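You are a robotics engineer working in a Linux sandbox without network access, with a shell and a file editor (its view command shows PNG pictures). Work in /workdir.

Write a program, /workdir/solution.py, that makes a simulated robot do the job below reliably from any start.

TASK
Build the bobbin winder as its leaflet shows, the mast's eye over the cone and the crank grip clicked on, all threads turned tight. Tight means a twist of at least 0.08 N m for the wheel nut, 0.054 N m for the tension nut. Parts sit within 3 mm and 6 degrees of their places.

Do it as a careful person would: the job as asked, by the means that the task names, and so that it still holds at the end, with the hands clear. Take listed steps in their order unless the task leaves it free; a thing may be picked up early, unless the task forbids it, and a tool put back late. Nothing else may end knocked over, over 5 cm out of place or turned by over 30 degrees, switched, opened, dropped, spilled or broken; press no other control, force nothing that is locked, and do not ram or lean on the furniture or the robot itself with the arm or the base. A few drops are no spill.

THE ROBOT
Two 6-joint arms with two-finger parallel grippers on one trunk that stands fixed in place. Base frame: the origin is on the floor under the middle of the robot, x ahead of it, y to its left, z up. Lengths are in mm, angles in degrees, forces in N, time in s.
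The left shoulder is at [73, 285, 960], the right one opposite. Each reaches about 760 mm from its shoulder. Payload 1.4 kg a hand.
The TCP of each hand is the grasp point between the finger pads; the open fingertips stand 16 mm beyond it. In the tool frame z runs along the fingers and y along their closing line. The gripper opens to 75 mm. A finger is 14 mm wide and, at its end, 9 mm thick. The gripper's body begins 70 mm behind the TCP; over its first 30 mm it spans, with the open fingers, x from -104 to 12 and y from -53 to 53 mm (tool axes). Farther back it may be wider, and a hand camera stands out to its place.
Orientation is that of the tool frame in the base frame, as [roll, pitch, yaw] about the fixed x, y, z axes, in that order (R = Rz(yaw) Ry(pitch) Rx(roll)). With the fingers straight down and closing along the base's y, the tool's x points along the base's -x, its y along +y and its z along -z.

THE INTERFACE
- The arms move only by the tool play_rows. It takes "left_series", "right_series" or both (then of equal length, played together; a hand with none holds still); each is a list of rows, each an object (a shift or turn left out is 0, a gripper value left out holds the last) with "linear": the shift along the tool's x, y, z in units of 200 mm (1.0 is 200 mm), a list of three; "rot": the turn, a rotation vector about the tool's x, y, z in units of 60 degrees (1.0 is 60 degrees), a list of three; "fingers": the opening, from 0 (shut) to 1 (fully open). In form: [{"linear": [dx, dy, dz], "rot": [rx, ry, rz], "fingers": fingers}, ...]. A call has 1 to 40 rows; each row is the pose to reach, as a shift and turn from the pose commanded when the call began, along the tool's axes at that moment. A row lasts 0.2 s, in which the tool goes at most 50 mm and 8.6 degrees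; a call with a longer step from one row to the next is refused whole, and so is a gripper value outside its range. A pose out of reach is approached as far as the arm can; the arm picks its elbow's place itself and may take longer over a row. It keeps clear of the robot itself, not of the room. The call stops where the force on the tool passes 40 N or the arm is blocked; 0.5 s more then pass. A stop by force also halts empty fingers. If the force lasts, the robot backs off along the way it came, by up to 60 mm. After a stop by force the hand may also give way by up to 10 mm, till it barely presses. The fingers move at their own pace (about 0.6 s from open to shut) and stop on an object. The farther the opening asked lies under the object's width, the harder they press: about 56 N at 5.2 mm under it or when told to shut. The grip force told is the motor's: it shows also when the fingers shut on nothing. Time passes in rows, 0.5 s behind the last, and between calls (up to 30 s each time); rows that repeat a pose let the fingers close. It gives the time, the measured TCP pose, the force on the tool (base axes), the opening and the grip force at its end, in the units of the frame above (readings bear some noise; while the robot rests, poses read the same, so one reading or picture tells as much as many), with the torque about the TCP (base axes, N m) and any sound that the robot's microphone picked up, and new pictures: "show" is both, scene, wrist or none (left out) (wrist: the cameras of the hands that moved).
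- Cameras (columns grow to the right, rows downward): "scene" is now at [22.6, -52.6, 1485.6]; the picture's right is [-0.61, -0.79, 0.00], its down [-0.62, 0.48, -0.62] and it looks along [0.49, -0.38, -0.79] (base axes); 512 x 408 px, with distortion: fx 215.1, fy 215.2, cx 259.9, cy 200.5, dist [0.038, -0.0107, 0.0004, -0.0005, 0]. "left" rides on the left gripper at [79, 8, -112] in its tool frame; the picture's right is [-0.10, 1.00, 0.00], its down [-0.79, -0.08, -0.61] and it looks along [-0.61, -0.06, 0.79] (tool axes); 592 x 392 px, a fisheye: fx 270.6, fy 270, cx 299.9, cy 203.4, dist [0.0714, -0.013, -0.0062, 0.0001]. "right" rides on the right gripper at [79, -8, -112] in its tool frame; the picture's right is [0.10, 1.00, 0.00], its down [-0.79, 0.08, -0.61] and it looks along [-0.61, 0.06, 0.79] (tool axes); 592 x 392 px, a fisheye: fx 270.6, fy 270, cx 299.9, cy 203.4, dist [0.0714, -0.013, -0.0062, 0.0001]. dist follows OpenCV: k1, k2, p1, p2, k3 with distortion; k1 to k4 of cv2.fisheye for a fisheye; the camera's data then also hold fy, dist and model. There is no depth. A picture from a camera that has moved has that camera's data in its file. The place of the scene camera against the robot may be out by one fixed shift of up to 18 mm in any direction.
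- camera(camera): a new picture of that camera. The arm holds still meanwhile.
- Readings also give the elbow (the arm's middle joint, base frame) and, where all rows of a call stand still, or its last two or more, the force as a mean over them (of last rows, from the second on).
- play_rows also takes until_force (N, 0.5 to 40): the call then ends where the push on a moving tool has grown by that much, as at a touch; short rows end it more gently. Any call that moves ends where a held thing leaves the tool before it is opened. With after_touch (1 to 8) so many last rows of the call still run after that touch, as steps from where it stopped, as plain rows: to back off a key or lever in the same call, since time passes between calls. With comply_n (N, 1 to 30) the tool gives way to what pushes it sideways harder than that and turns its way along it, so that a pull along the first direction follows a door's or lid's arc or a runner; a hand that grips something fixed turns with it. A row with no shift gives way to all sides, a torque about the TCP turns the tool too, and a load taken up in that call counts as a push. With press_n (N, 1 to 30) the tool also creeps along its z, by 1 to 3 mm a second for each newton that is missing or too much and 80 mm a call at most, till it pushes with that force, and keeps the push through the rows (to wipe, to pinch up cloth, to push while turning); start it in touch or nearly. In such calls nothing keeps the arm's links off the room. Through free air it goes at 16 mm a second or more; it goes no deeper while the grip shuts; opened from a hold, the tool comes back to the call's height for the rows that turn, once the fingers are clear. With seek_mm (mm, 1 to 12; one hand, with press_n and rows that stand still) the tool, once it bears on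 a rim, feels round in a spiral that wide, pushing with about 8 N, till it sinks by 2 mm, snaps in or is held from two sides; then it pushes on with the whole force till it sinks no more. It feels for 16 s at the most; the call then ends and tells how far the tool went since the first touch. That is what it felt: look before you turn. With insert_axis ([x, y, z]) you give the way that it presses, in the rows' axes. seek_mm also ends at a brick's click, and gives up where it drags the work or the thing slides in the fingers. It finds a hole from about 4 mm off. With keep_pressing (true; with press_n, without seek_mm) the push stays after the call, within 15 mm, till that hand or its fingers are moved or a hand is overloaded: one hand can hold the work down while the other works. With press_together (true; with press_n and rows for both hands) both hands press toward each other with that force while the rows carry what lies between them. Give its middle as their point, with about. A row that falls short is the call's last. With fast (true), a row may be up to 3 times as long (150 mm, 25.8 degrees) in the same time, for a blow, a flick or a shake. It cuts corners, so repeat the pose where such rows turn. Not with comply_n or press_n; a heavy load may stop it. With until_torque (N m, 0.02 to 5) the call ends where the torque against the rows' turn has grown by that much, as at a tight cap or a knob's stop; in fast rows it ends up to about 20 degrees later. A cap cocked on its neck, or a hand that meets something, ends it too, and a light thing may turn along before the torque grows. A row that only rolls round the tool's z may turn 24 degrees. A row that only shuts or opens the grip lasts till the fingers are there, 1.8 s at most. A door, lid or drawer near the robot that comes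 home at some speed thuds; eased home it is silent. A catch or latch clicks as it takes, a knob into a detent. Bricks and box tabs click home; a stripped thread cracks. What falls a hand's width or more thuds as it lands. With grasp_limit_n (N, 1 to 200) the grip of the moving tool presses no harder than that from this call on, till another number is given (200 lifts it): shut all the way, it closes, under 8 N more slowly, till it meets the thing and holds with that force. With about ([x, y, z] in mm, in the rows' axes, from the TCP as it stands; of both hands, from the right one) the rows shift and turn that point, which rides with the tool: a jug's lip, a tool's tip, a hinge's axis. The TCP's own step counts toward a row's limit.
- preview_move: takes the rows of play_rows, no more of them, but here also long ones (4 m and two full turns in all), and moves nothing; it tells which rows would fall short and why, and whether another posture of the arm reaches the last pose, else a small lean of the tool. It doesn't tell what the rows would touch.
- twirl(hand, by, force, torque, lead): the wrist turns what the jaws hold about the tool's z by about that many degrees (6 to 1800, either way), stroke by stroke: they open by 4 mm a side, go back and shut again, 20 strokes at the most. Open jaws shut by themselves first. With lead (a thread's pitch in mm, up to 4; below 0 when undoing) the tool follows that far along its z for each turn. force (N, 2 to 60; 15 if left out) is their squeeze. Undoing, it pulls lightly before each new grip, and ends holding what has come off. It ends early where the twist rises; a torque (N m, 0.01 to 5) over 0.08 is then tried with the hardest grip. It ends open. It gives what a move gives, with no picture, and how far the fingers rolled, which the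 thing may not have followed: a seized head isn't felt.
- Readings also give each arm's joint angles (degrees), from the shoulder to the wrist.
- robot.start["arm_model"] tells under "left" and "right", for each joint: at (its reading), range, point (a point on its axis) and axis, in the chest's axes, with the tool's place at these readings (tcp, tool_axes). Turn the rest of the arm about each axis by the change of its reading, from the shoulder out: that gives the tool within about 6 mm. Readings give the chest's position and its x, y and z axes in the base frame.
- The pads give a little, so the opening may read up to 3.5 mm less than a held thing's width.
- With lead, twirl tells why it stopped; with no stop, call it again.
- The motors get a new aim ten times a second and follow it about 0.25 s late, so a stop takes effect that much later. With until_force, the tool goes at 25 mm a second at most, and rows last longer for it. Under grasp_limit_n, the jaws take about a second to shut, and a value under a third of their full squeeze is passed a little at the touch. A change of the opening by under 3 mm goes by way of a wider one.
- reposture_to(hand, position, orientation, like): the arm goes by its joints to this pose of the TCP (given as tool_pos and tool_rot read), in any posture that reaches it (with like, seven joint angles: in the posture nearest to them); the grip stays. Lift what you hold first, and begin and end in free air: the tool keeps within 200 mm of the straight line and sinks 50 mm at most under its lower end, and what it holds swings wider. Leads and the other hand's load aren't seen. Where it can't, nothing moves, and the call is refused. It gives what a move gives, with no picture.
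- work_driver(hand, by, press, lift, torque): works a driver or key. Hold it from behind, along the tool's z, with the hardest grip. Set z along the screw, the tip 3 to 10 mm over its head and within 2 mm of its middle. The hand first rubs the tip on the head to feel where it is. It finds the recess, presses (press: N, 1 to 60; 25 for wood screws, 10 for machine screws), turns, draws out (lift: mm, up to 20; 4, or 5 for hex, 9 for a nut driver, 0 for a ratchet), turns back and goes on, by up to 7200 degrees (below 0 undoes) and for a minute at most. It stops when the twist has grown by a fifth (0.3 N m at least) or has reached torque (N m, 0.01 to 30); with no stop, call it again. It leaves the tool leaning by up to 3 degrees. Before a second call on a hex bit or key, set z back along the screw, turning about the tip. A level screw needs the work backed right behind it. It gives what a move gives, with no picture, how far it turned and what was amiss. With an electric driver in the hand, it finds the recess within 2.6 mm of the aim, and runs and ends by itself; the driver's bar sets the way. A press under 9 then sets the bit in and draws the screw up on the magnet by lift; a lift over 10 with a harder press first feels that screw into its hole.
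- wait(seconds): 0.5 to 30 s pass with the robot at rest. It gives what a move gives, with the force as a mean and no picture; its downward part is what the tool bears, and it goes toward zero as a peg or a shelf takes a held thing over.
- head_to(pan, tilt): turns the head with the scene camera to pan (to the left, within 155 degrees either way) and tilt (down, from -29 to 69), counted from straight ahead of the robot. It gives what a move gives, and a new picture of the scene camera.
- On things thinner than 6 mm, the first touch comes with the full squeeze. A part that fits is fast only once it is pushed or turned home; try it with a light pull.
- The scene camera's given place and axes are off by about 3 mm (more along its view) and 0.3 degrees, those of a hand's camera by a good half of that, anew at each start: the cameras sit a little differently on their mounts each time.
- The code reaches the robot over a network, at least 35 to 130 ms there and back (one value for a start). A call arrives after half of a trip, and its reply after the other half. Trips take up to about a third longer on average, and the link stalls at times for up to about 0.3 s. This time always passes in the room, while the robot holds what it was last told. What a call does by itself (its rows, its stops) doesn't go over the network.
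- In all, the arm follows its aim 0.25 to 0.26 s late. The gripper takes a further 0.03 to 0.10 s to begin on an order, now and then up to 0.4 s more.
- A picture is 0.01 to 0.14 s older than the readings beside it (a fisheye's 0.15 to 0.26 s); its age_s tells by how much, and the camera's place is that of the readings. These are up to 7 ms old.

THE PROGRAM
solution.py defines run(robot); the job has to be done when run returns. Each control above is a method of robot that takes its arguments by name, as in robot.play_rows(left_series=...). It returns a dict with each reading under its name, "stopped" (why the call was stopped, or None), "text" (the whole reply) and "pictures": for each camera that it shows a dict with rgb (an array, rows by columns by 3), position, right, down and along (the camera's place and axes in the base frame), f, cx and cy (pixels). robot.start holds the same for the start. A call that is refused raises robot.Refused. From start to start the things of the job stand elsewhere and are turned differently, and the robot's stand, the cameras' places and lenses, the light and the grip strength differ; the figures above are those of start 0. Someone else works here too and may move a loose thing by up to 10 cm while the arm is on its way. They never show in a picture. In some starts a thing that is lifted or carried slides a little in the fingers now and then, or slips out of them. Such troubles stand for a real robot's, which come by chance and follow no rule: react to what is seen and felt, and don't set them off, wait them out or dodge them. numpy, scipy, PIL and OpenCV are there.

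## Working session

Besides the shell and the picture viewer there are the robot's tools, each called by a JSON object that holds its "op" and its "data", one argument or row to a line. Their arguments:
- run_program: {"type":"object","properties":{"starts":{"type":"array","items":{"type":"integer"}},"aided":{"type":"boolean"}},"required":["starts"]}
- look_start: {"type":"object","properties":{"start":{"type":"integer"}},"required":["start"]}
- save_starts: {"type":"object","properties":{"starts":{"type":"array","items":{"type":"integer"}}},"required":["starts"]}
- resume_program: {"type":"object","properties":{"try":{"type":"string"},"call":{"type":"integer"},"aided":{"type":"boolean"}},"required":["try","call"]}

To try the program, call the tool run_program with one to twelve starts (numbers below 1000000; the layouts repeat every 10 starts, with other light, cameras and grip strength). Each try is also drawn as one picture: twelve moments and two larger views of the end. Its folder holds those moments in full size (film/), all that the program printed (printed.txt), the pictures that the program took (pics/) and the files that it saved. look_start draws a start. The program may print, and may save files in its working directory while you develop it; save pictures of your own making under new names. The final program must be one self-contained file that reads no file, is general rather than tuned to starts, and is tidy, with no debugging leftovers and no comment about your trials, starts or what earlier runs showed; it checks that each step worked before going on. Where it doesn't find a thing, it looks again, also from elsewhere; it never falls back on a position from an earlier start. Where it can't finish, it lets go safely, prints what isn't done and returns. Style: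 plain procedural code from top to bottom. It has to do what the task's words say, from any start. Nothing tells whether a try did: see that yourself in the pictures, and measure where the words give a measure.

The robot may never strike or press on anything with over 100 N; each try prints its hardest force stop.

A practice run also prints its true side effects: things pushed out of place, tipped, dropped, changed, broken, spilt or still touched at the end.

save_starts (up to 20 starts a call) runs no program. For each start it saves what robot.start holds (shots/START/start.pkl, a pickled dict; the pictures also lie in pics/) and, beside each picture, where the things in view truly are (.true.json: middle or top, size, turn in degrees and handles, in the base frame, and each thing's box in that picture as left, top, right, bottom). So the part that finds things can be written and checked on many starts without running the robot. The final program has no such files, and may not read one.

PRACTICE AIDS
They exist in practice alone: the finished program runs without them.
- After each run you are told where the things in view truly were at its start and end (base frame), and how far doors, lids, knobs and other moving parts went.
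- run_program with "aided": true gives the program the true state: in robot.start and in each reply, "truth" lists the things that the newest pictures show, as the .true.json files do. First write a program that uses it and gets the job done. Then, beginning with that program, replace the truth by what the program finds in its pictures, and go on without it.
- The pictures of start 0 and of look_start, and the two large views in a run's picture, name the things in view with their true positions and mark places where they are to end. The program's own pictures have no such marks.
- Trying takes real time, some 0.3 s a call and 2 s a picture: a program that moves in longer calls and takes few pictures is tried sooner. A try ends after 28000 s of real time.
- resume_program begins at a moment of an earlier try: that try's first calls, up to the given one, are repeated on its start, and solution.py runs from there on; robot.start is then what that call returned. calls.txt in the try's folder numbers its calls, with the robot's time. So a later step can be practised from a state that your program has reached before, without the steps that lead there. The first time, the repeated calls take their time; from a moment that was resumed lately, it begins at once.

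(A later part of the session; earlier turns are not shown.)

View /workdir/out/lay0.png

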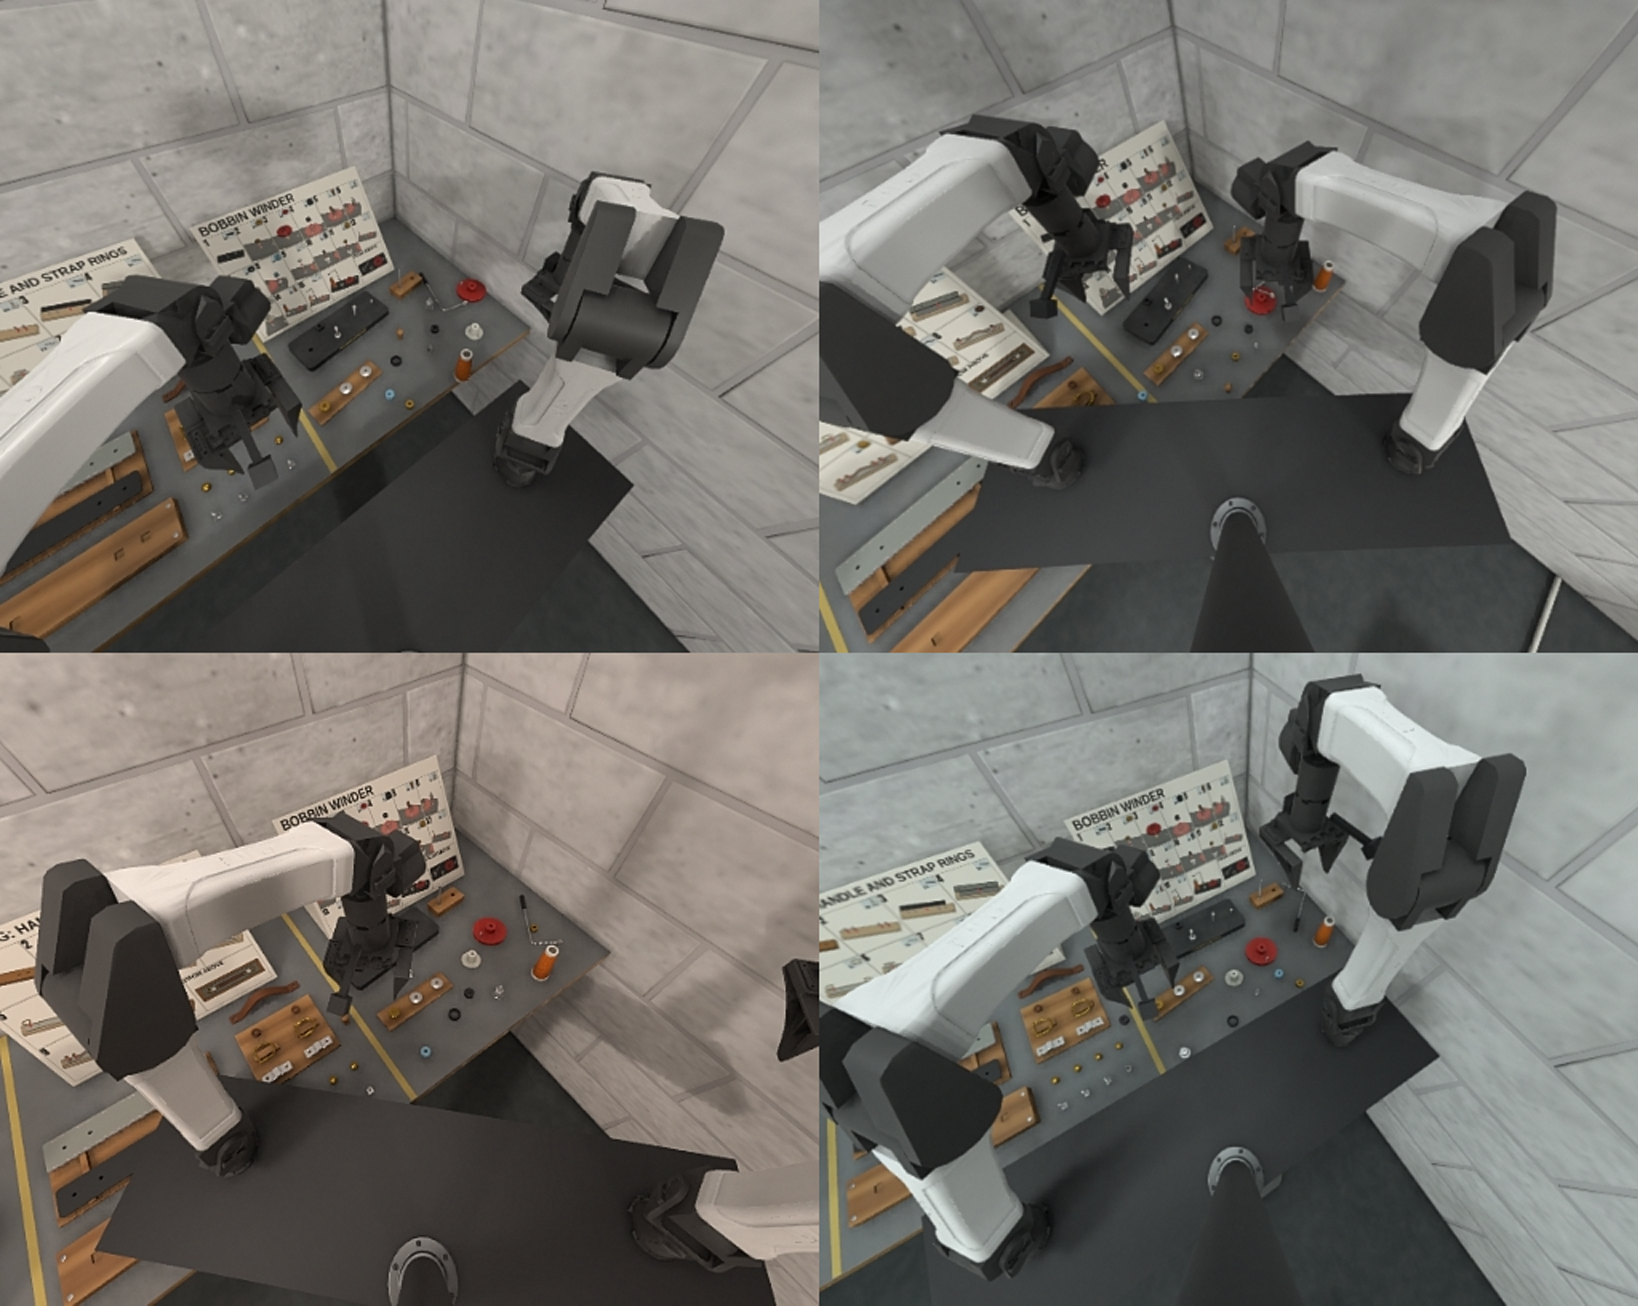

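View /workdir/out/lay1.png

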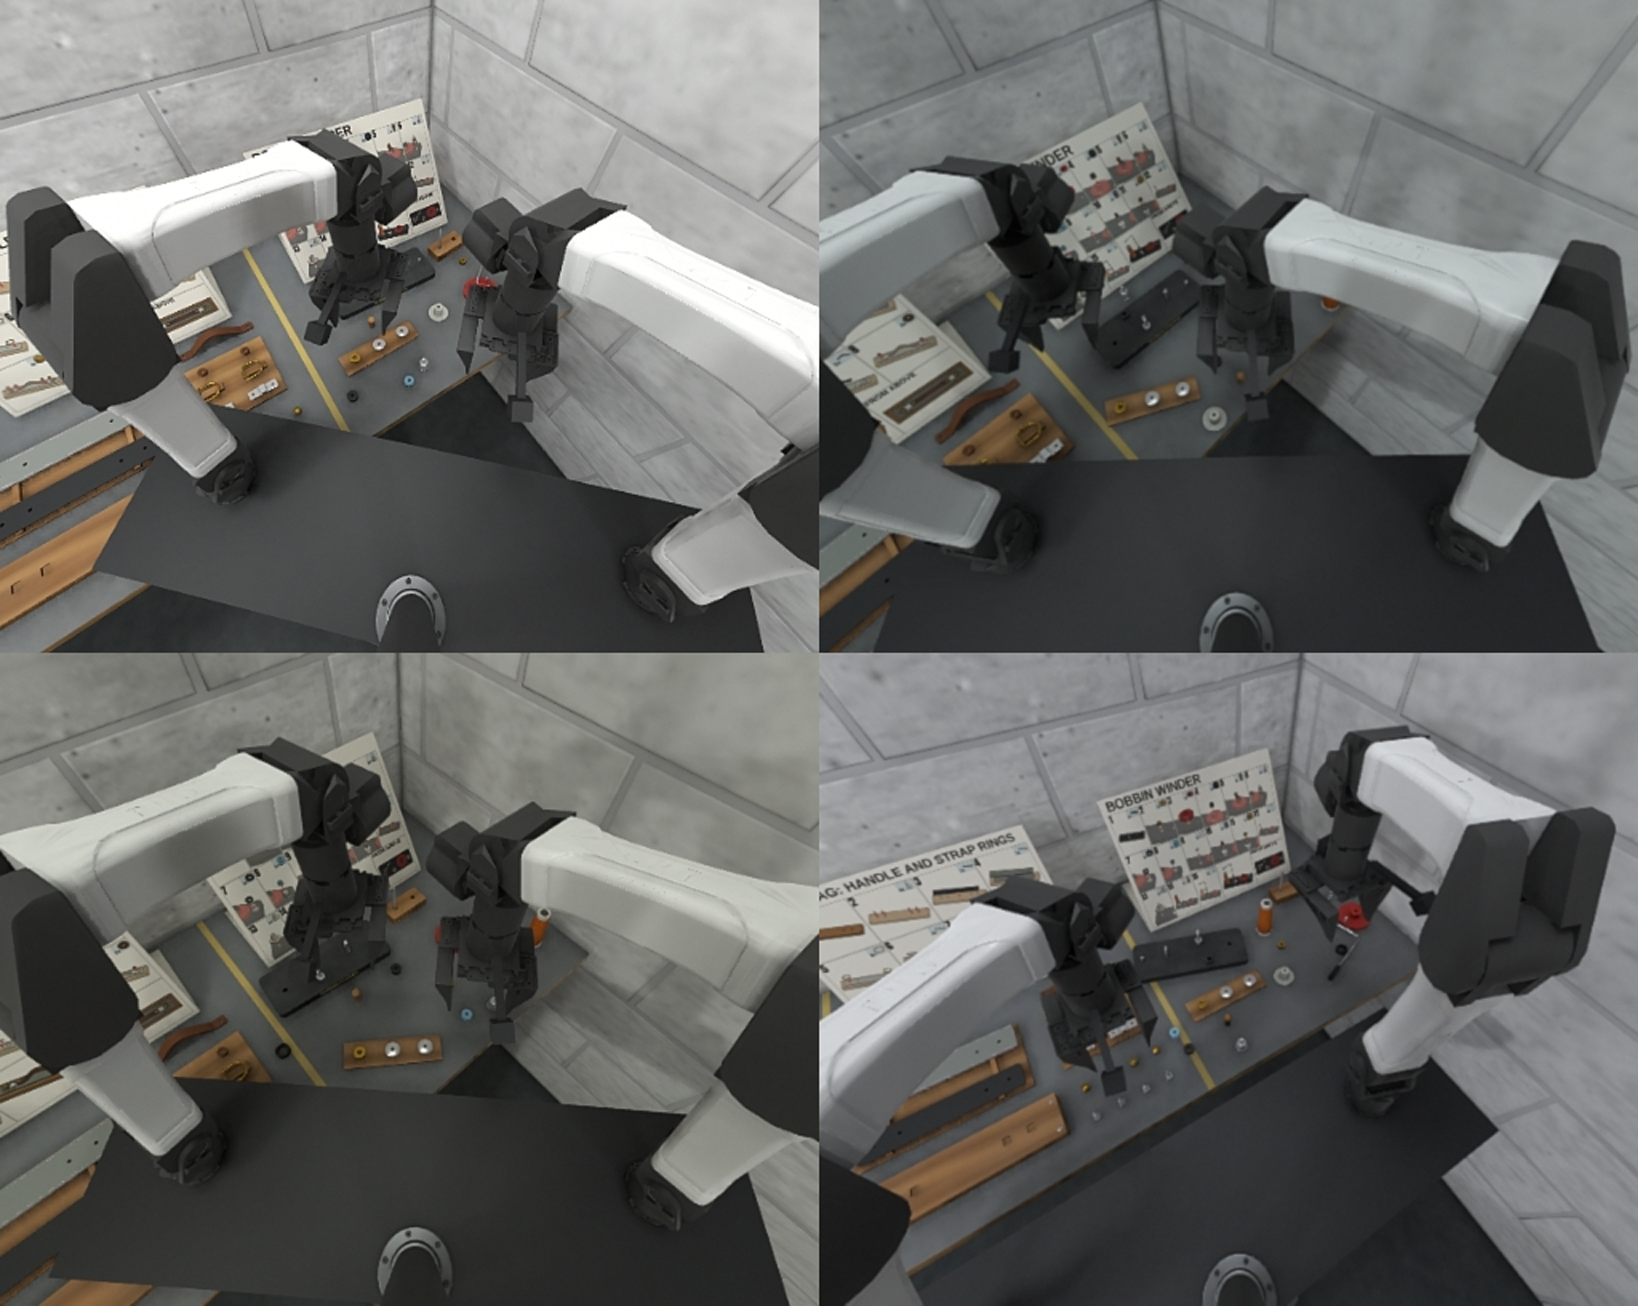

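```bash
cd /workdir; cat > dev/kin.py <<'E'
import numpy as np, pickle
from scipy.spatial.transform import Rotation as Rot
def rotv(v): return Rot.from_rotvec(v).as_matrix()
def rpy(a): return Rot.from_euler('xyz',a,degrees=True).as_matrix()
def fk(m,q,full=False):
    R=np.eye(3); t=np.zeros(3); P=[];A=[]
    for i in range(7):
        a=np.array(m['axis'][i]); p=np.array(m['point'][i])
        P.append(R@p+t);A.append(R@a)
        if not a.any(): continue
        Ri=rotv(a/np.linalg.norm(a)*np.radians(q[i]-m['at'][i]))
        t=R@(p-Ri@p)+t; R=R@Ri
    pos=R@np.array(m['tcp'])+t+[0,0,960]; Rt=R@np.array(m['tool_axes']).T
    if full: return pos,Rt,np.array(P)+[0,0,960],np.array(A)
    return pos,Rt
if __name__=='__main__':
    np.set_printoptions(precision=2,suppress=True)
    for s in [0,1,5]:
        d=pickle.load(open(f'shots/{s}/start.pkl','rb'))
        for h in ['left','right']:
            m=d['arm_model'][h]
            pos,R,P,A=fk(m,[0,0,0,90,90,90,0],True)
            print(s,h,pos,'\n',R,'\n',np.hstack([P,A]))
            c=d['pictures'][h]; Rt=rpy(d[h+'_tool_rot'])
            print('cam',Rt.T@(c['position']-d[h+'_tool_pos']),Rt.T@c['right'],Rt.T@c['down'],Rt.T@c['along'],c['f'],c['cx'],c['cy'],c['dist'])
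E
python3 dev/kin.py
```

```text
0 left [ 280.95  299.97 1043.69] 
 [[-1.  0.  0.]
 [-0.  1. -0.]
 [-0. -0. -1.]] 
 [[  60.    300.    919.1     0.      0.     -1.  ]
 [  80.02  299.94  960.     -0.      1.      0.  ]
 [  80.02  299.94  960.      0.      0.      0.  ]
 [  80.01  299.96 1224.03   -0.      1.      0.  ]
 [ 324.98  299.97 1283.99   -0.      1.      0.  ]
 [ 364.49  300.05 1210.05    1.      0.     -0.  ]
 [ 324.98  300.05 1174.69   -0.      0.      1.  ]]
cam [  78.73    8.15 -112.43] [-0.1  1.  -0. ] [-0.79 -0.08 -0.61] [-0.61 -0.06  0.79] 270.6 299.9 203.4 [ 0.07 -0.01 -0.01  0.  ]
0 right [ 281.02 -300.02 1043.67] 
 [[-1.  0. -0.]
 [-0.  1. -0.]
 [ 0. -0. -1.]] 
 [[  60.   -300.    919.1     0.      0.      1.  ]
 [  80.01 -299.96  960.      0.      1.      0.  ]
 [  80.01 -299.96  960.      0.      0.      0.  ]
 [  80.02 -299.98 1224.04    0.      1.      0.  ]
 [ 325.05 -299.94 1283.99    0.      1.      0.  ]
 [ 364.48 -300.   1209.95   -1.     -0.      0.  ]
 [ 325.02 -300.   1174.68   -0.     -0.     -1.  ]]
cam [  79.67   -8.19 -110.89] [ 0.1  1.  -0. ] [-0.79  0.08 -0.61] [-0.61  0.06  0.79] 270.6 299.9 203.4 [ 0.07 -0.01 -0.01  0.  ]
1 left [ 280.97  299.97 1043.71] 
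 [[-1. -0.  0.]
 [-0.  1. -0.]
 [-0. -0. -1.]] 
 [[  60.    300.    919.1     0.      0.     -1.  ]
 [  79.96  300.01  960.     -0.      1.      0.  ]
 [  79.96  300.01  960.      0.      0.      0.  ]
 [  79.95  299.98 1224.03   -0.      1.      0.  ]
 [ 324.94  299.99 1284.02   -0.      1.     -0.  ]
 [ 364.44  299.96 1210.07    1.      0.      0.  ]
 [ 325.    300.06 1174.7    -0.      0.      1.  ]]
cam [  78.79    7.47 -112.41] [-0.1  1.  -0. ] [-0.79 -0.08 -0.61] [-0.61 -0.06  0.79] 270.6 299.9 203.4 [ 0.07 -0.01 -0.01  0.  ]
1 right [ 280.93 -300.05 1043.72] 
 [[-1. -0. -0.]
 [-0.  1. -0.]
 [ 0. -0. -1.]] 
 [[  60.   -300.    919.1     0.      0.      1.  ]
 [  80.01 -299.92  960.     -0.      1.      0.  ]
 [  80.01 -299.92  960.      0.      0.      0.  ]
 [  80.03 -300.   1223.98   -0.      1.     -0.  ]
 [ 325.08 -299.95 1283.99   -0.      1.      0.  ]
 [ 364.47 -299.99 1209.96   -1.     -0.      0.  ]
 [ 325.02 -300.01 1174.69   -0.     -0.     -1.  ]]
cam [  79.32   -7.11 -111.08] [0.1 1.  0. ] [-0.79  0.08 -0.61] [-0.61  0.06  0.79] 270.6 299.9 203.4 [ 0.07 -0.01 -0.01  0.  ]
5 left [ 280.98  300.02 1043.7 ] 
 [[-1.  0.  0.]
 [ 0.  1.  0.]
 [-0.  0. -1.]] 
 [[  60.    300.    919.1     0.      0.     -1.  ]
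 [  80.04  299.97  960.      0.      1.      0.  ]
 [  80.04  299.97  960.      0.      0.      0.  ]
 [  80.02  299.93 1223.99    0.      1.      0.  ]
 [ 324.99  299.98 1283.96    0.      1.      0.  ]
 [ 364.5   300.01 1209.98    1.     -0.      0.  ]
 [ 324.99  299.94 1174.66   -0.     -0.      1.  ]]
cam [  79.31    7.77 -112.4 ] [-0.1  1.  -0. ] [-0.79 -0.08 -0.61] [-0.61 -0.06  0.79] 270.6 299.9 203.4 [ 0.07 -0.01 -0.01  0.  ]
5 right [ 281.01 -299.99 1043.72] 
 [[-1.  0. -0.]
 [ 0.  1. -0.]
 [ 0.  0. -1.]] 
 [[  60.   -300.    919.1     0.      0.      1.  ]
 [  80.02 -299.95  960.      0.      1.      0.  ]
 [  80.02 -299.95  960.      0.      0.      0.  ]
 [  80.05 -300.02 1223.96    0.      1.     -0.  ]
 [ 325.01 -299.94 1284.01    0.      1.     -0.  ]
 [ 364.53 -300.   1210.     -1.     -0.      0.  ]
 [ 325.02 -299.98 1174.7    -0.     -0.     -1.  ]]
cam [  78.59   -7.99 -111.21] [0.1 1.  0. ] [-0.79  0.08 -0.61] [-0.61  0.06  0.79] 270.6 299.9 203.4 [ 0.07 -0.01 -0.01  0.  ]
```

```bash
cd /workdir; cat >> dev/kin.py <<'E'
E
cat > dev/leaf.py <<'E'
import numpy as np,pickle,cv2
from scipy.optimize import least_squares
d=pickle.load(open('shots/0/start.pkl','rb')); c=d['pictures']['scene']
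K=np.array([[c['f'],0,c['cx']],[0,c['fy'],c['cy']],[0,0,1]])
def ray(u,v):
    x,y=cv2.undistortPoints(np.array([[[u,v]]],float),K,c['dist'])[0,0]
    return x*c['right']+y*c['down']+c['along']
def onz(u,v,z): r=ray(u,v); return c['position']+r*(z-c['position'][2])/r[2]
BL=onz(264/1.6,342/1.6,740);BR=onz(390/1.6,272/1.6,740);print(BL,BR,np.linalg.norm(BL-BR))
e=(BR-BL)/np.linalg.norm(BR-BL)
for B,uv in [(BL,(190,226)),(BR,(357,167))]:
    r=ray(uv[0]/1.6,uv[1]/1.6); t=(B-c['position'])@e/(r@e); print(c['position']+t*r)
for uv in [(530,330),(395,220),(335,470),(300,415),(178,545)]: print(uv,onz(uv[0]/1.6,uv[1]/1.6,740))
E
python3 dev/leaf.py
```

```text
[673.22261487 -52.11418575 740.        ] [ 689.22243946 -462.79158213  740.        ] 410.988951533104
[ 778.51565033  -48.01201185 1041.27941114]
[ 801.22714829 -458.42792416 1027.46586652]
(530, 330) [ 276.16947503 -633.90845101  740.        ]
(395, 220) [ 895.87171068 -628.52681727  740.        ]
(335, 470) [280.93536452 -42.74155647 740.        ]
(300, 415) [432.50864017 -37.82284526 740.        ]
(178, 545) [341.81819134 239.49916661 740.        ]
```

```bash
cd /workdir; cat > solution.py <<'E'
import numpy as np, os, sys
from scipy.spatial.transform import Rotation as Rot
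def rotv(v): return Rot.from_rotvec(v).as_matrix()
def rpy(a): return Rot.from_euler('xyz',a,degrees=True).as_matrix()
def Ry(a): return rotv([0,np.radians(a),0])
def Rz(a): return rotv([0,0,np.radians(a)])
DOWN=np.diag([-1.,1,-1])
def run(robot):
    print(os.getcwd(), os.listdir('.'), os.path.exists('/workdir/dev/kin.py'), sys.version, os.cpu_count())
    print([a for a in dir(robot) if not a.startswith('_')])
    s=robot.start
    cmd={h:(np.array(s[h+'_tool_pos']),rpy(s[h+'_tool_rot'])) for h in('left','right')}
    def move(h,p,R,show='none',step=30,**k):
        p0,R0=cmd[h]; d=R0.T@(np.array(p)-p0); w=Rot.from_matrix(R0.T@R).as_rotvec(degrees=True)
        n=int(max(np.linalg.norm(d)/step,np.linalg.norm(w)/7))+1
        rows=[{'linear':list(d*i/n/200),'rot':list(w*i/n/60)} for i in range(1,n+1)]
        r=robot.play_rows(**{h+'_series':rows},show=show,**k)
        cmd[h]=(np.array(p,float),R)
        print('cmd',p,np.round(Rot.from_matrix(R).as_euler('xyz',degrees=True),1)); print(r['text'])
        return r
    move('left',[250,300,1000],DOWN)
    move('right',[300,-350,1000],DOWN,show='both')
    move('right',[560,-350,1000],Ry(-60)@DOWN,show='wrist')
    for z,x in [(1010,690),(920,660),(830,630)]:
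        for y in [-380,-260,-140]:
            move('right',[x,y,z],Ry(-60)@DOWN,show='wrist')
    move('right',[400,-250,950],Ry(-10)@DOWN,show='both')
    move('right',[540,-180,860],Ry(-20)@DOWN,show='wrist')
    move('right',[540,-240,860],Ry(-20)@DOWN,show='wrist')
    move('right',[540,-320,860],Ry(-20)@DOWN,show='wrist')
    print(robot.preview_move(right_series=[{'linear':[-2,0,0]}])['text'])
E
```

```text
(no output)
```

{"op": "run_program", "data": {
  "starts": [0]
}}

```text
start 0: the program ran to its end; ended at 31 s after 17 calls; force stops 0; side effects: none; picture: runs/003_start0/film.png
truly, at the start (base frame, mm): winder base middle [572.0, -241.0, 772.0], turned -82.0 degrees; thrust washer middle [402.0, -104.0, 755.0], turned -80.0 degrees; drive wheel middle [468.0, -608.0, 753.0], turned 116.0 degrees; winder spindle middle [496.0, -476.0, 758.0], turned 66.0 degrees; rubber tyre middle [407.0, -299.0, 744.0], turned -126.0 degrees; plastic bobbin middle [342.0, -234.0, 746.0], turned -16.0 degrees; tension disc middle [412.0, -163.0, 755.0], turned -80.0 degrees; tension disc middle [422.0, -222.0, 755.0], turned -80.0 degrees; tension spring middle [383.0, -387.0, 748.0], turned 47.0 degrees; cone rod middle [589.0, -444.0, 788.0], turned -81.0 degrees; cone seat middle [356.0, -513.0, 754.0], turned 75.0 degrees; winding cone middle [280.0, -401.0, 788.0], turned 39.0 degrees; thread mast middle [524.0, -548.0, 748.0], turned 77.0 degrees; wheel nut middle [424.0, -436.0, 745.0], turned 25.0 degrees; crank grip middle [459.0, -349.0, 757.0], turned 119.0 degrees; tension nut middle [296.0, -256.0, 745.0], turned -93.0 degrees
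truly, at the end (base frame, mm): winder base middle [572.0, -241.0, 772.0], turned -82.0 degrees; thrust washer middle [402.0, -104.0, 755.0], turned -80.0 degrees; drive wheel middle [468.0, -608.0, 753.0], turned 116.0 degrees; winder spindle middle [496.0, -476.0, 758.0], turned 66.0 degrees; rubber tyre middle [407.0, -299.0, 744.0], turned -126.0 degrees; plastic bobbin middle [342.0, -234.0, 746.0], turned -16.0 degrees; tension disc middle [412.0, -163.0, 755.0], turned -80.0 degrees; tension disc middle [422.0, -222.0, 755.0], turned -80.0 degrees; tension spring middle [383.0, -387.0, 748.0], turned 47.0 degrees; cone rod middle [589.0, -444.0, 788.0], turned -81.0 degrees; cone seat middle [356.0, -513.0, 754.0], turned 75.0 degrees; winding cone middle [280.0, -401.0, 788.0], turned 39.0 degrees; thread mast middle [524.0, -548.0, 748.0], turned 77.0 degrees; wheel nut middle [424.0, -436.0, 745.0], turned 25.0 degrees; crank grip middle [459.0, -349.0, 757.0], turned 119.0 degrees; tension nut middle [296.0, -256.0, 745.0], turned -93.0 degrees
ft_wrist_force: [0.6, -0.4, -0.5]
left_moment: [0.05, -0.03, 0.03]
left_grip_width: 74.8
left_finger_force: 0.0
left_joint angles: [-0.1, -8.1, 0.0, 107.6, 80.6, 90.3, -0.1]
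left_elbow: [44.9, 301.1, 1221.3]
right_tool_pos: [538.3, -180.6, 863.0]
right_tool_rot: [179.8, 19.6, -179.9]
right_wrist_force: [-2.7, -0.9, -0.9]
right_moment: [0.02, -0.04, 0.01]
right_grip_width: 75.2
right_finger_force: 0.0
right_joint angles: [14.4, 44.9, 0.0, 68.6, 47.4, 94.5, 13.5]
right_elbow: [260.1, -249.0, 1147.8]
right joints allow a turn about the tool's z of: [100.0, -130.0]
chest position: [0.0, 0.1, 959.9]
chest axes: [[1.0, 0.0, 0.0], [0.0, 1.0, 0.0], [0.0, 0.0, 1.0]]
head pan, tilt: [-37.5, 51.8]
cmd [540, -240, 860] [180.  20. 180.]
clock: 29.3
left_tool_pos: [250.2, 301.3, 1000.0]
left_tool_rot: [179.7, 0.0, 180.0]
left_wrist_force: [0.4, -0.2, 0.6]
left_moment: [0.03, 0.02, 0.01]
left_grip_width: 74.8
left_finger_force: 0.1
left_joint angles: [-0.1, -8.1, 0.0, 107.6, 80.6, 90.3, -0.1]
left_elbow: [44.9, 301.1, 1221.3]
right_tool_pos: [538.2, -238.6, 858.5]
right_tool_rot: [-179.8, 19.4, 180.0]
right_wrist_force: [-0.5, -0.2, -0.4]
right_moment: [0.0, 0.0, -0.04]
right_grip_width: 75.2
right_finger_force: 0.0
right_joint angles: [7.6, 42.4, 0.0, 74.0, 44.4, 92.7, 7.1]
right_elbow: [255.7, -275.0, 1154.1]
right joints allow a turn about the tool's z of: [110.0, -130.0]
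chest position: [0.0, 0.1, 959.9]
chest axes: [[1.0, 0.0, 0.0], [0.0, 1.0, 0.0], [0.0, 0.0, 1.0]]
head pan, tilt: [-37.5, 51.8]
cmd [540, -320, 860] [180.  20. 180.]
clock: 30.5
left_tool_pos: [250.2, 301.4, 1000.0]
left_tool_rot: [179.7, 0.0, 180.0]
left_wrist_force: [0.1, -0.1, 0.1]
left_moment: [0.0, 0.02, 0.0]
left_grip_width: 74.8
left_finger_force: 0.0
left_joint angles: [-0.1, -8.1, 0.0, 107.6, 80.6, 90.3, -0.1]
left_elbow: [44.9, 301.1, 1221.3]
right_tool_pos: [539.0, -318.3, 858.5]
right_tool_rot: [-179.9, 19.6, -179.9]
right_wrist_force: [1.2, -0.8, 0.5]
right_moment: [0.02, 0.0, 0.0]
right_grip_width: 75.2
right_finger_force: 0.0
right_joint angles: [-2.2, 41.5, 0.0, 75.6, 43.4, 89.4, -2.1]
right_elbow: [253.3, -307.1, 1159.0]
right joints allow a turn about the tool's z of: [120.0, -120.0]
chest position: [0.0, 0.1, 959.9]
chest axes: [[1.0, 0.0, 0.0], [0.0, 1.0, 0.0], [0.0, 0.0, 1.0]]
head pan, tilt: [-37.5, 51.8]
right hand would fall short: row 1 (row 1: the arm can't take that pose from this posture; short by 326.0 mm and 0.0 degrees; no clear posture reaches the last pose from here)
```

```bash
cd /workdir; ls runs/003_start0 runs/003_start0/*/; head -3 runs/003_start0/printed.txt; cat runs/003_start0/calls.txt | cut -c1-200; grep -E "^cmd|right_tool|right_wrist" runs/003_start0/printed.txt | paste - - - - | cut -c1-220
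```

```text
runs/003_start0:
calls.txt
film
film.png
pics
printed.txt
solution.py

runs/003_start0/film/:
00_0s.png
01_5s.png
02_5s.png
03_11s.png
04_11s.png
05_16s.png
06_16s.png
07_22s.png
08_22s.png
09_26s.png
10_26s.png
11_31s.png

runs/003_start0/pics/:
000_left.json
000_left.png
000_right.json
000_right.png
000_scene.json
000_scene.png
002_right.json
002_right.png
002_scene.json
002_scene.png
003_right.json
003_right.png
004_right.json
004_right.png
005_right.json
005_right.png
007_right.json
007_right.png
008_right.json
008_right.png
009_right.json
009_right.png
011_right.json
011_right.png
012_right.json
012_right.png
013_right.json
013_right.png
015_right.json
015_right.png
016_right.json
016_right.png
016_scene.json
016_scene.png
017_right.json
017_right.png
018_right.json
018_right.png
019_right.json
019_right.png
/workdir/runs/003_start0 ['.link', 'solution.py', 'printed.txt', 'pics'] True 3.13.15 (main, Aug  5 2026, 12:25:43) [GCC 15.3.0] 2
['Refused', 'start']
cmd [250, 300, 1000] [180.   0. 180.]
1 2.8 s play_rows
2 5.0 s play_rows
3 7.4 s play_rows
4 9.1 s play_rows
5 10.7 s play_rows
6 12.3 s play_rows
7 14.7 s play_rows
8 16.3 s play_rows
9 18.0 s play_rows
10 20.4 s play_rows
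11 22.0 s play_rows
12 23.6 s play_rows
13 26.2 s play_rows
14 28.3 s play_rows
15 29.3 s play_rows
16 30.5 s play_rows
17 30.6 s preview_move
cmd [250, 300, 1000] [180.   0. 180.]	right_tool_pos: [158.7, -538.5, 961.5]	right_tool_rot: [-179.3, -0.3, 179.9]	right_wrist_force: [-0.5, -0.7, 0.5]
cmd [300, -350, 1000] [180.   0. 180.]	right_tool_pos: [298.3, -347.6, 999.5]	right_tool_rot: [179.8, 0.2, -179.9]	right_wrist_force: [-0.4, -0.2, -0.1]
cmd [560, -350, 1000] [180.  60. 180.]	right_tool_pos: [557.7, -351.1, 1002.2]	right_tool_rot: [-179.3, 60.3, -179.6]	right_wrist_force: [1.1, 0.2, 0.4]
cmd [690, -380, 1010] [180.  60. 180.]	right_tool_pos: [687.9, -377.7, 1013.6]	right_tool_rot: [-179.7, 60.5, -179.9]	right_wrist_force: [-3.5, 0.1, -0.8]
cmd [690, -260, 1010] [180.  60. 180.]	right_tool_pos: [689.9, -260.6, 1007.0]	right_tool_rot: [-179.7, 59.9, -179.6]	right_wrist_force: [-1.0, -0.3, -1.2]
cmd [690, -140, 1010] [180.  60. 180.]	right_tool_pos: [687.7, -141.9, 1012.8]	right_tool_rot: [-179.9, 60.4, -179.8]	right_wrist_force: [-3.2, -1.5, -1.0]
cmd [660, -380, 920] [180.  60. 180.]	right_tool_pos: [661.0, -379.8, 927.7]	right_tool_rot: [-179.6, 60.8, -179.8]	right_wrist_force: [1.0, 0.2, 0.4]
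cmd [660, -260, 920] [180.  60. 180.]	right_tool_pos: [659.1, -262.0, 918.8]	right_tool_rot: [-179.7, 60.0, -179.6]	right_wrist_force: [-1.0, -0.6, -1.3]
cmd [660, -140, 920] [180.  60. 180.]	right_tool_pos: [658.2, -142.9, 924.7]	right_tool_rot: [180.0, 60.5, -179.9]	right_wrist_force: [-1.7, -1.8, -0.3]
cmd [630, -380, 830] [180.  60. 180.]	right_tool_pos: [630.8, -380.1, 833.4]	right_tool_rot: [-179.8, 60.4, 180.0]	right_wrist_force: [-2.2, 0.5, 0.4]
cmd [630, -260, 830] [180.  60. 180.]	right_tool_pos: [629.1, -262.2, 828.3]	right_tool_rot: [-179.7, 59.9, -179.6]	right_wrist_force: [-0.2, 0.3, -1.7]
cmd [630, -140, 830] [180.  60. 180.]	right_tool_pos: [629.7, -142.4, 832.2]	right_tool_rot: [-179.9, 60.4, -179.8]	right_wrist_force: [-2.0, -0.4, 0.4]
cmd [400, -250, 950] [180.  10. 180.]	right_tool_pos: [399.6, -250.8, 947.1]	right_tool_rot: [-179.7, 9.5, -179.9]	right_wrist_force: [-2.6, -0.4, 0.1]
cmd [540, -180, 860] [180.  20. 180.]	right_tool_pos: [538.3, -180.6, 863.0]	right_tool_rot: [179.8, 19.6, -179.9]	right_wrist_force: [-2.7, -0.9, -0.9]
cmd [540, -240, 860] [180.  20. 180.]	right_tool_pos: [538.2, -238.6, 858.5]	right_tool_rot: [-179.8, 19.4, 180.0]	right_wrist_force: [-0.5, -0.2, -0.4]
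cmd [540, -320, 860] [180.  20. 180.]	right_tool_pos: [539.0, -318.3, 858.5]	right_tool_rot: [-179.9, 19.6, -179.9]	right_wrist_force: [1.2, -0.8, 0.5]
```

View /workdir/runs/003_start0/film.png

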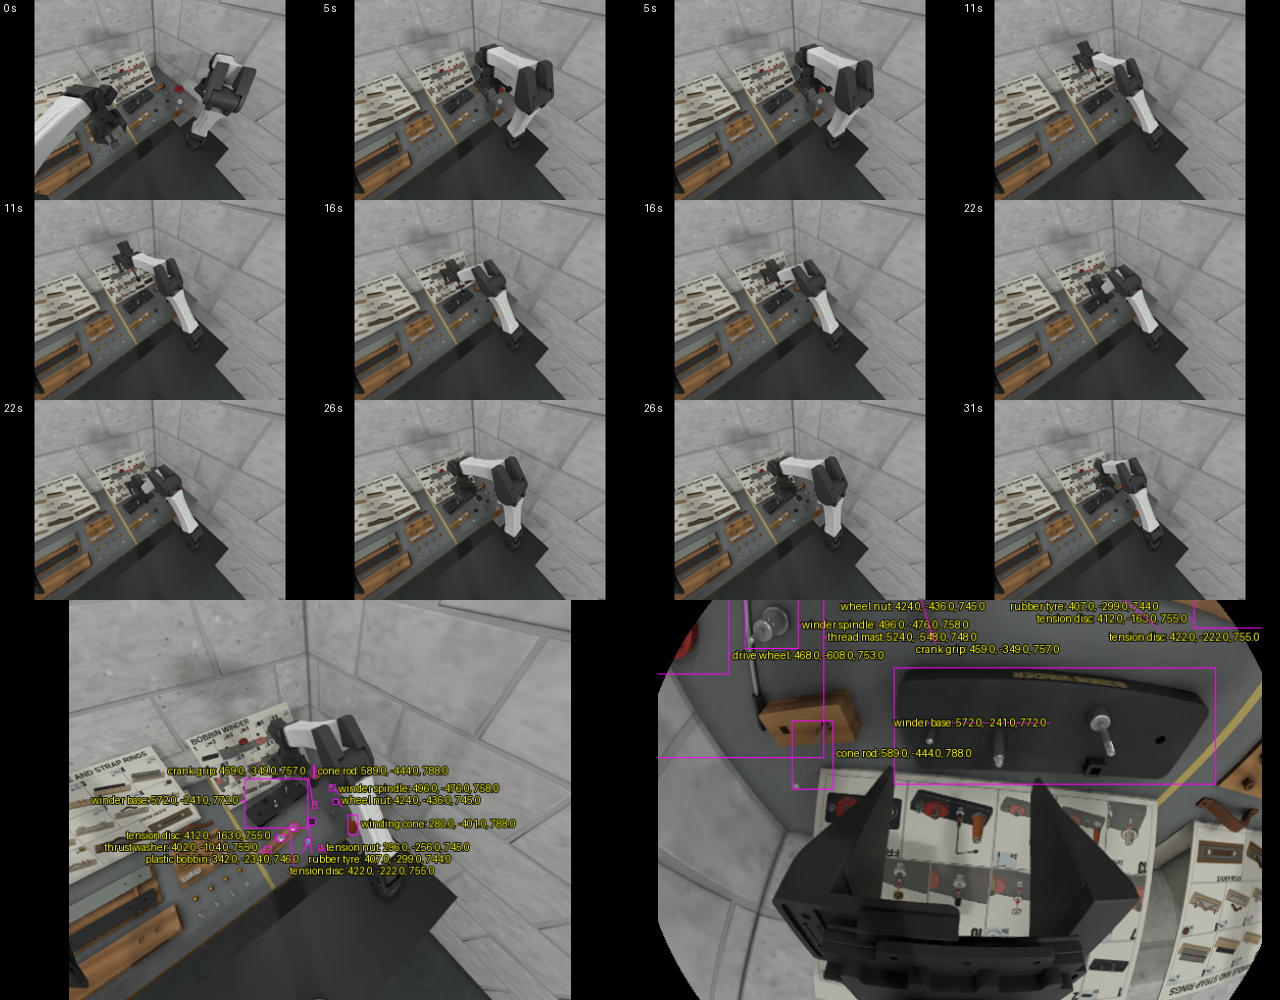

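```bash
cd /workdir; cat > dev/mont.py <<'E'
import sys,cv2,numpy as np
# usage: mont.py out cols scale [rot] [crop=x0,y0,x1,y1] files...
a=sys.argv[1:]; out,cols,sc=a[0],int(a[1]),float(a[2]); a=a[3:]
rot='rot' in a; crop=[x for x in a if x.startswith('crop=')]; g=[x for x in a if x.startswith('g=')]
fs=[x for x in a if x.endswith('.png')]
ims=[]
for f in fs:
    im=cv2.imread(f)
    if crop: x0,y0,x1,y1=map(int,crop[0][5:].split(',')); im=im[y0:y1,x0:x1]
    if rot: im=im[::-1,::-1]
    if g: im=(255*(im/255.)**float(g[0][2:])).astype(np.uint8)
    im=cv2.resize(im,None,fx=sc,fy=sc,interpolation=cv2.INTER_CUBIC)
    cv2.putText(im,f.split('/')[-1][:-4],(3,14),0,0.5,(0,255,255),1)
    ims.append(im)
H=max(i.shape[0] for i in ims);W=max(i.shape[1] for i in ims)
ims=[np.pad(i,((0,H-i.shape[0]),(0,W-i.shape[1]),(0,0))) for i in ims]
while len(ims)%cols: ims.append(ims[0]*0)
cv2.imwrite(out,np.vstack([np.hstack(ims[i:i+cols]) for i in range(0,len(ims),cols)]))
E
P=runs/003_start0/pics; python3 dev/mont.py out/a.png 3 1 rot $P/0{07,05,04,11,09,08,15,13,12}_right.png
```

```text
(no output)
```

View /workdir/out/a.png

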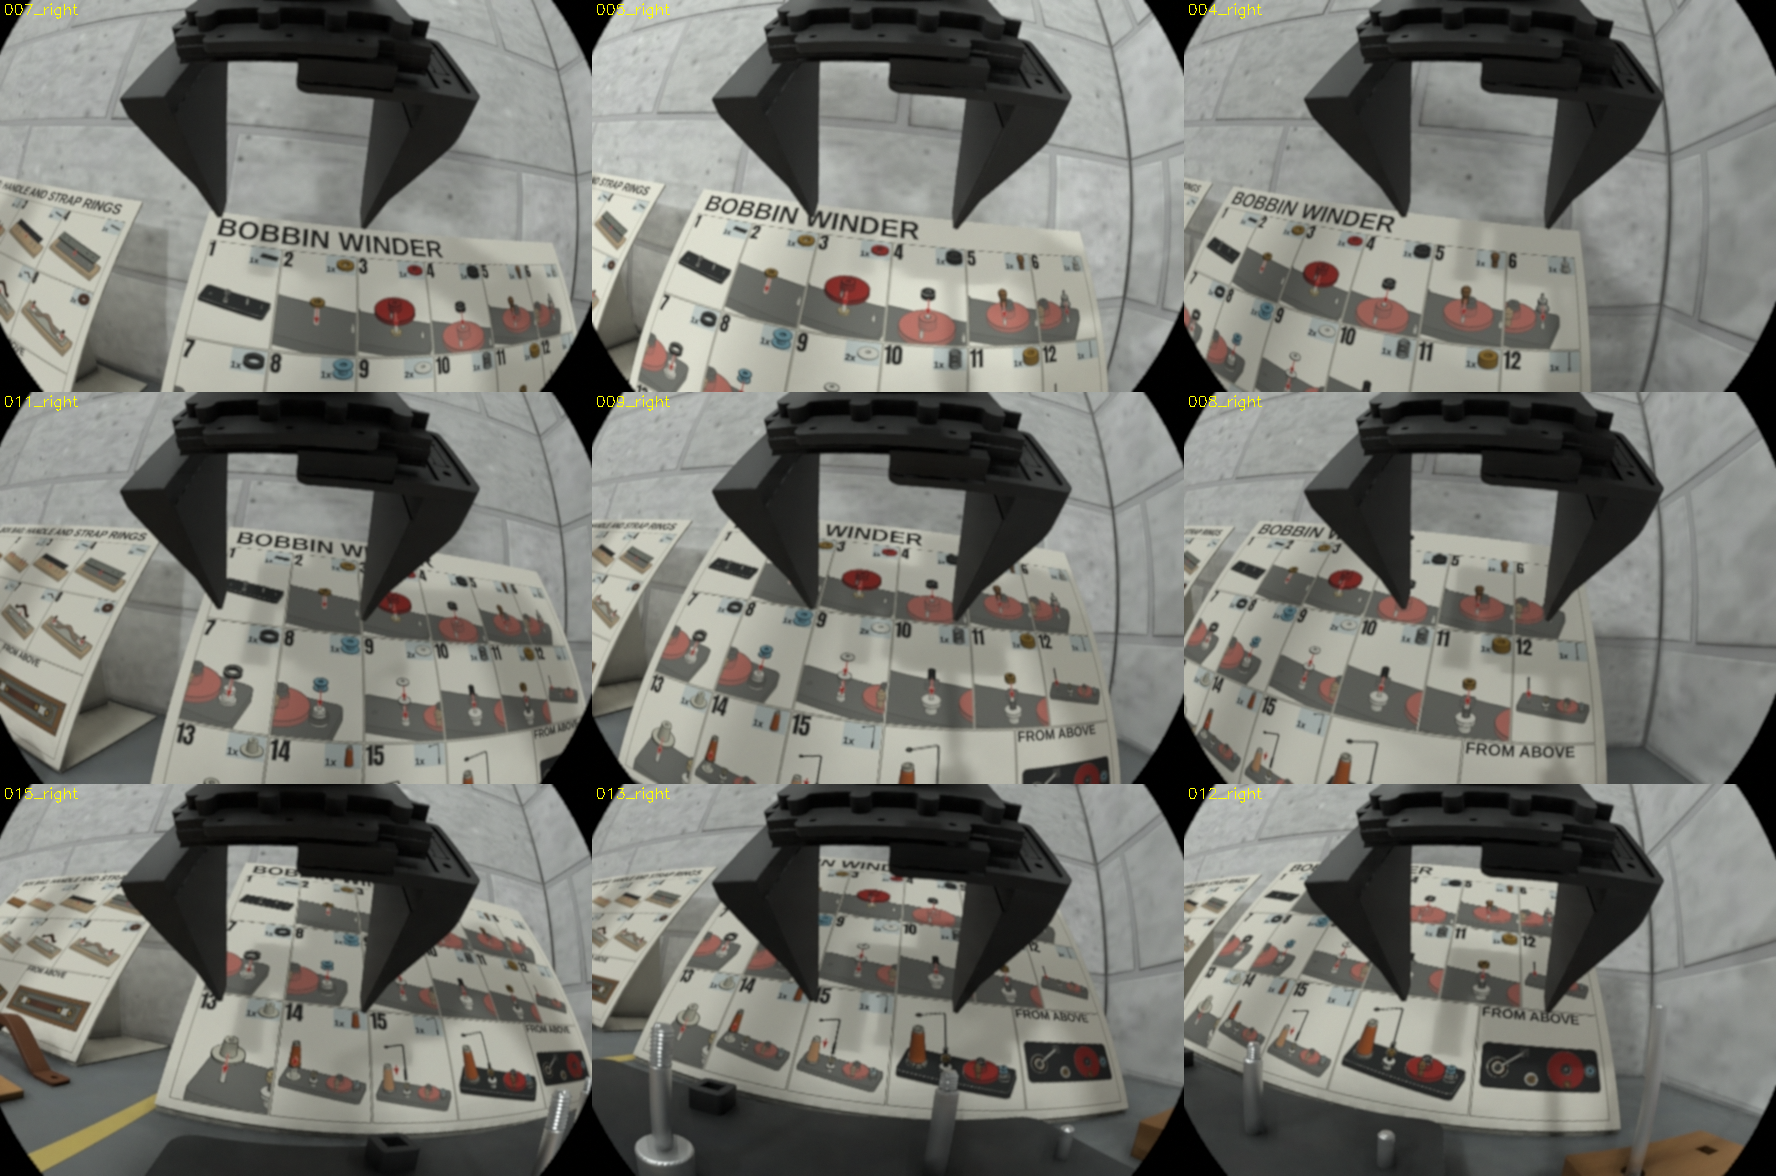

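```bash
cd /workdir; P=runs/003_start0/pics; python3 dev/mont.py out/a.png 1 3.2 rot crop=40,0,560,180 $P/0{05,09,13}_right.png;  python3 dev/mont.py out/b.png 2 1.6 rot g=0.7 $P/0{16,17,18,19}_right.png
```

```text
(no output)
```

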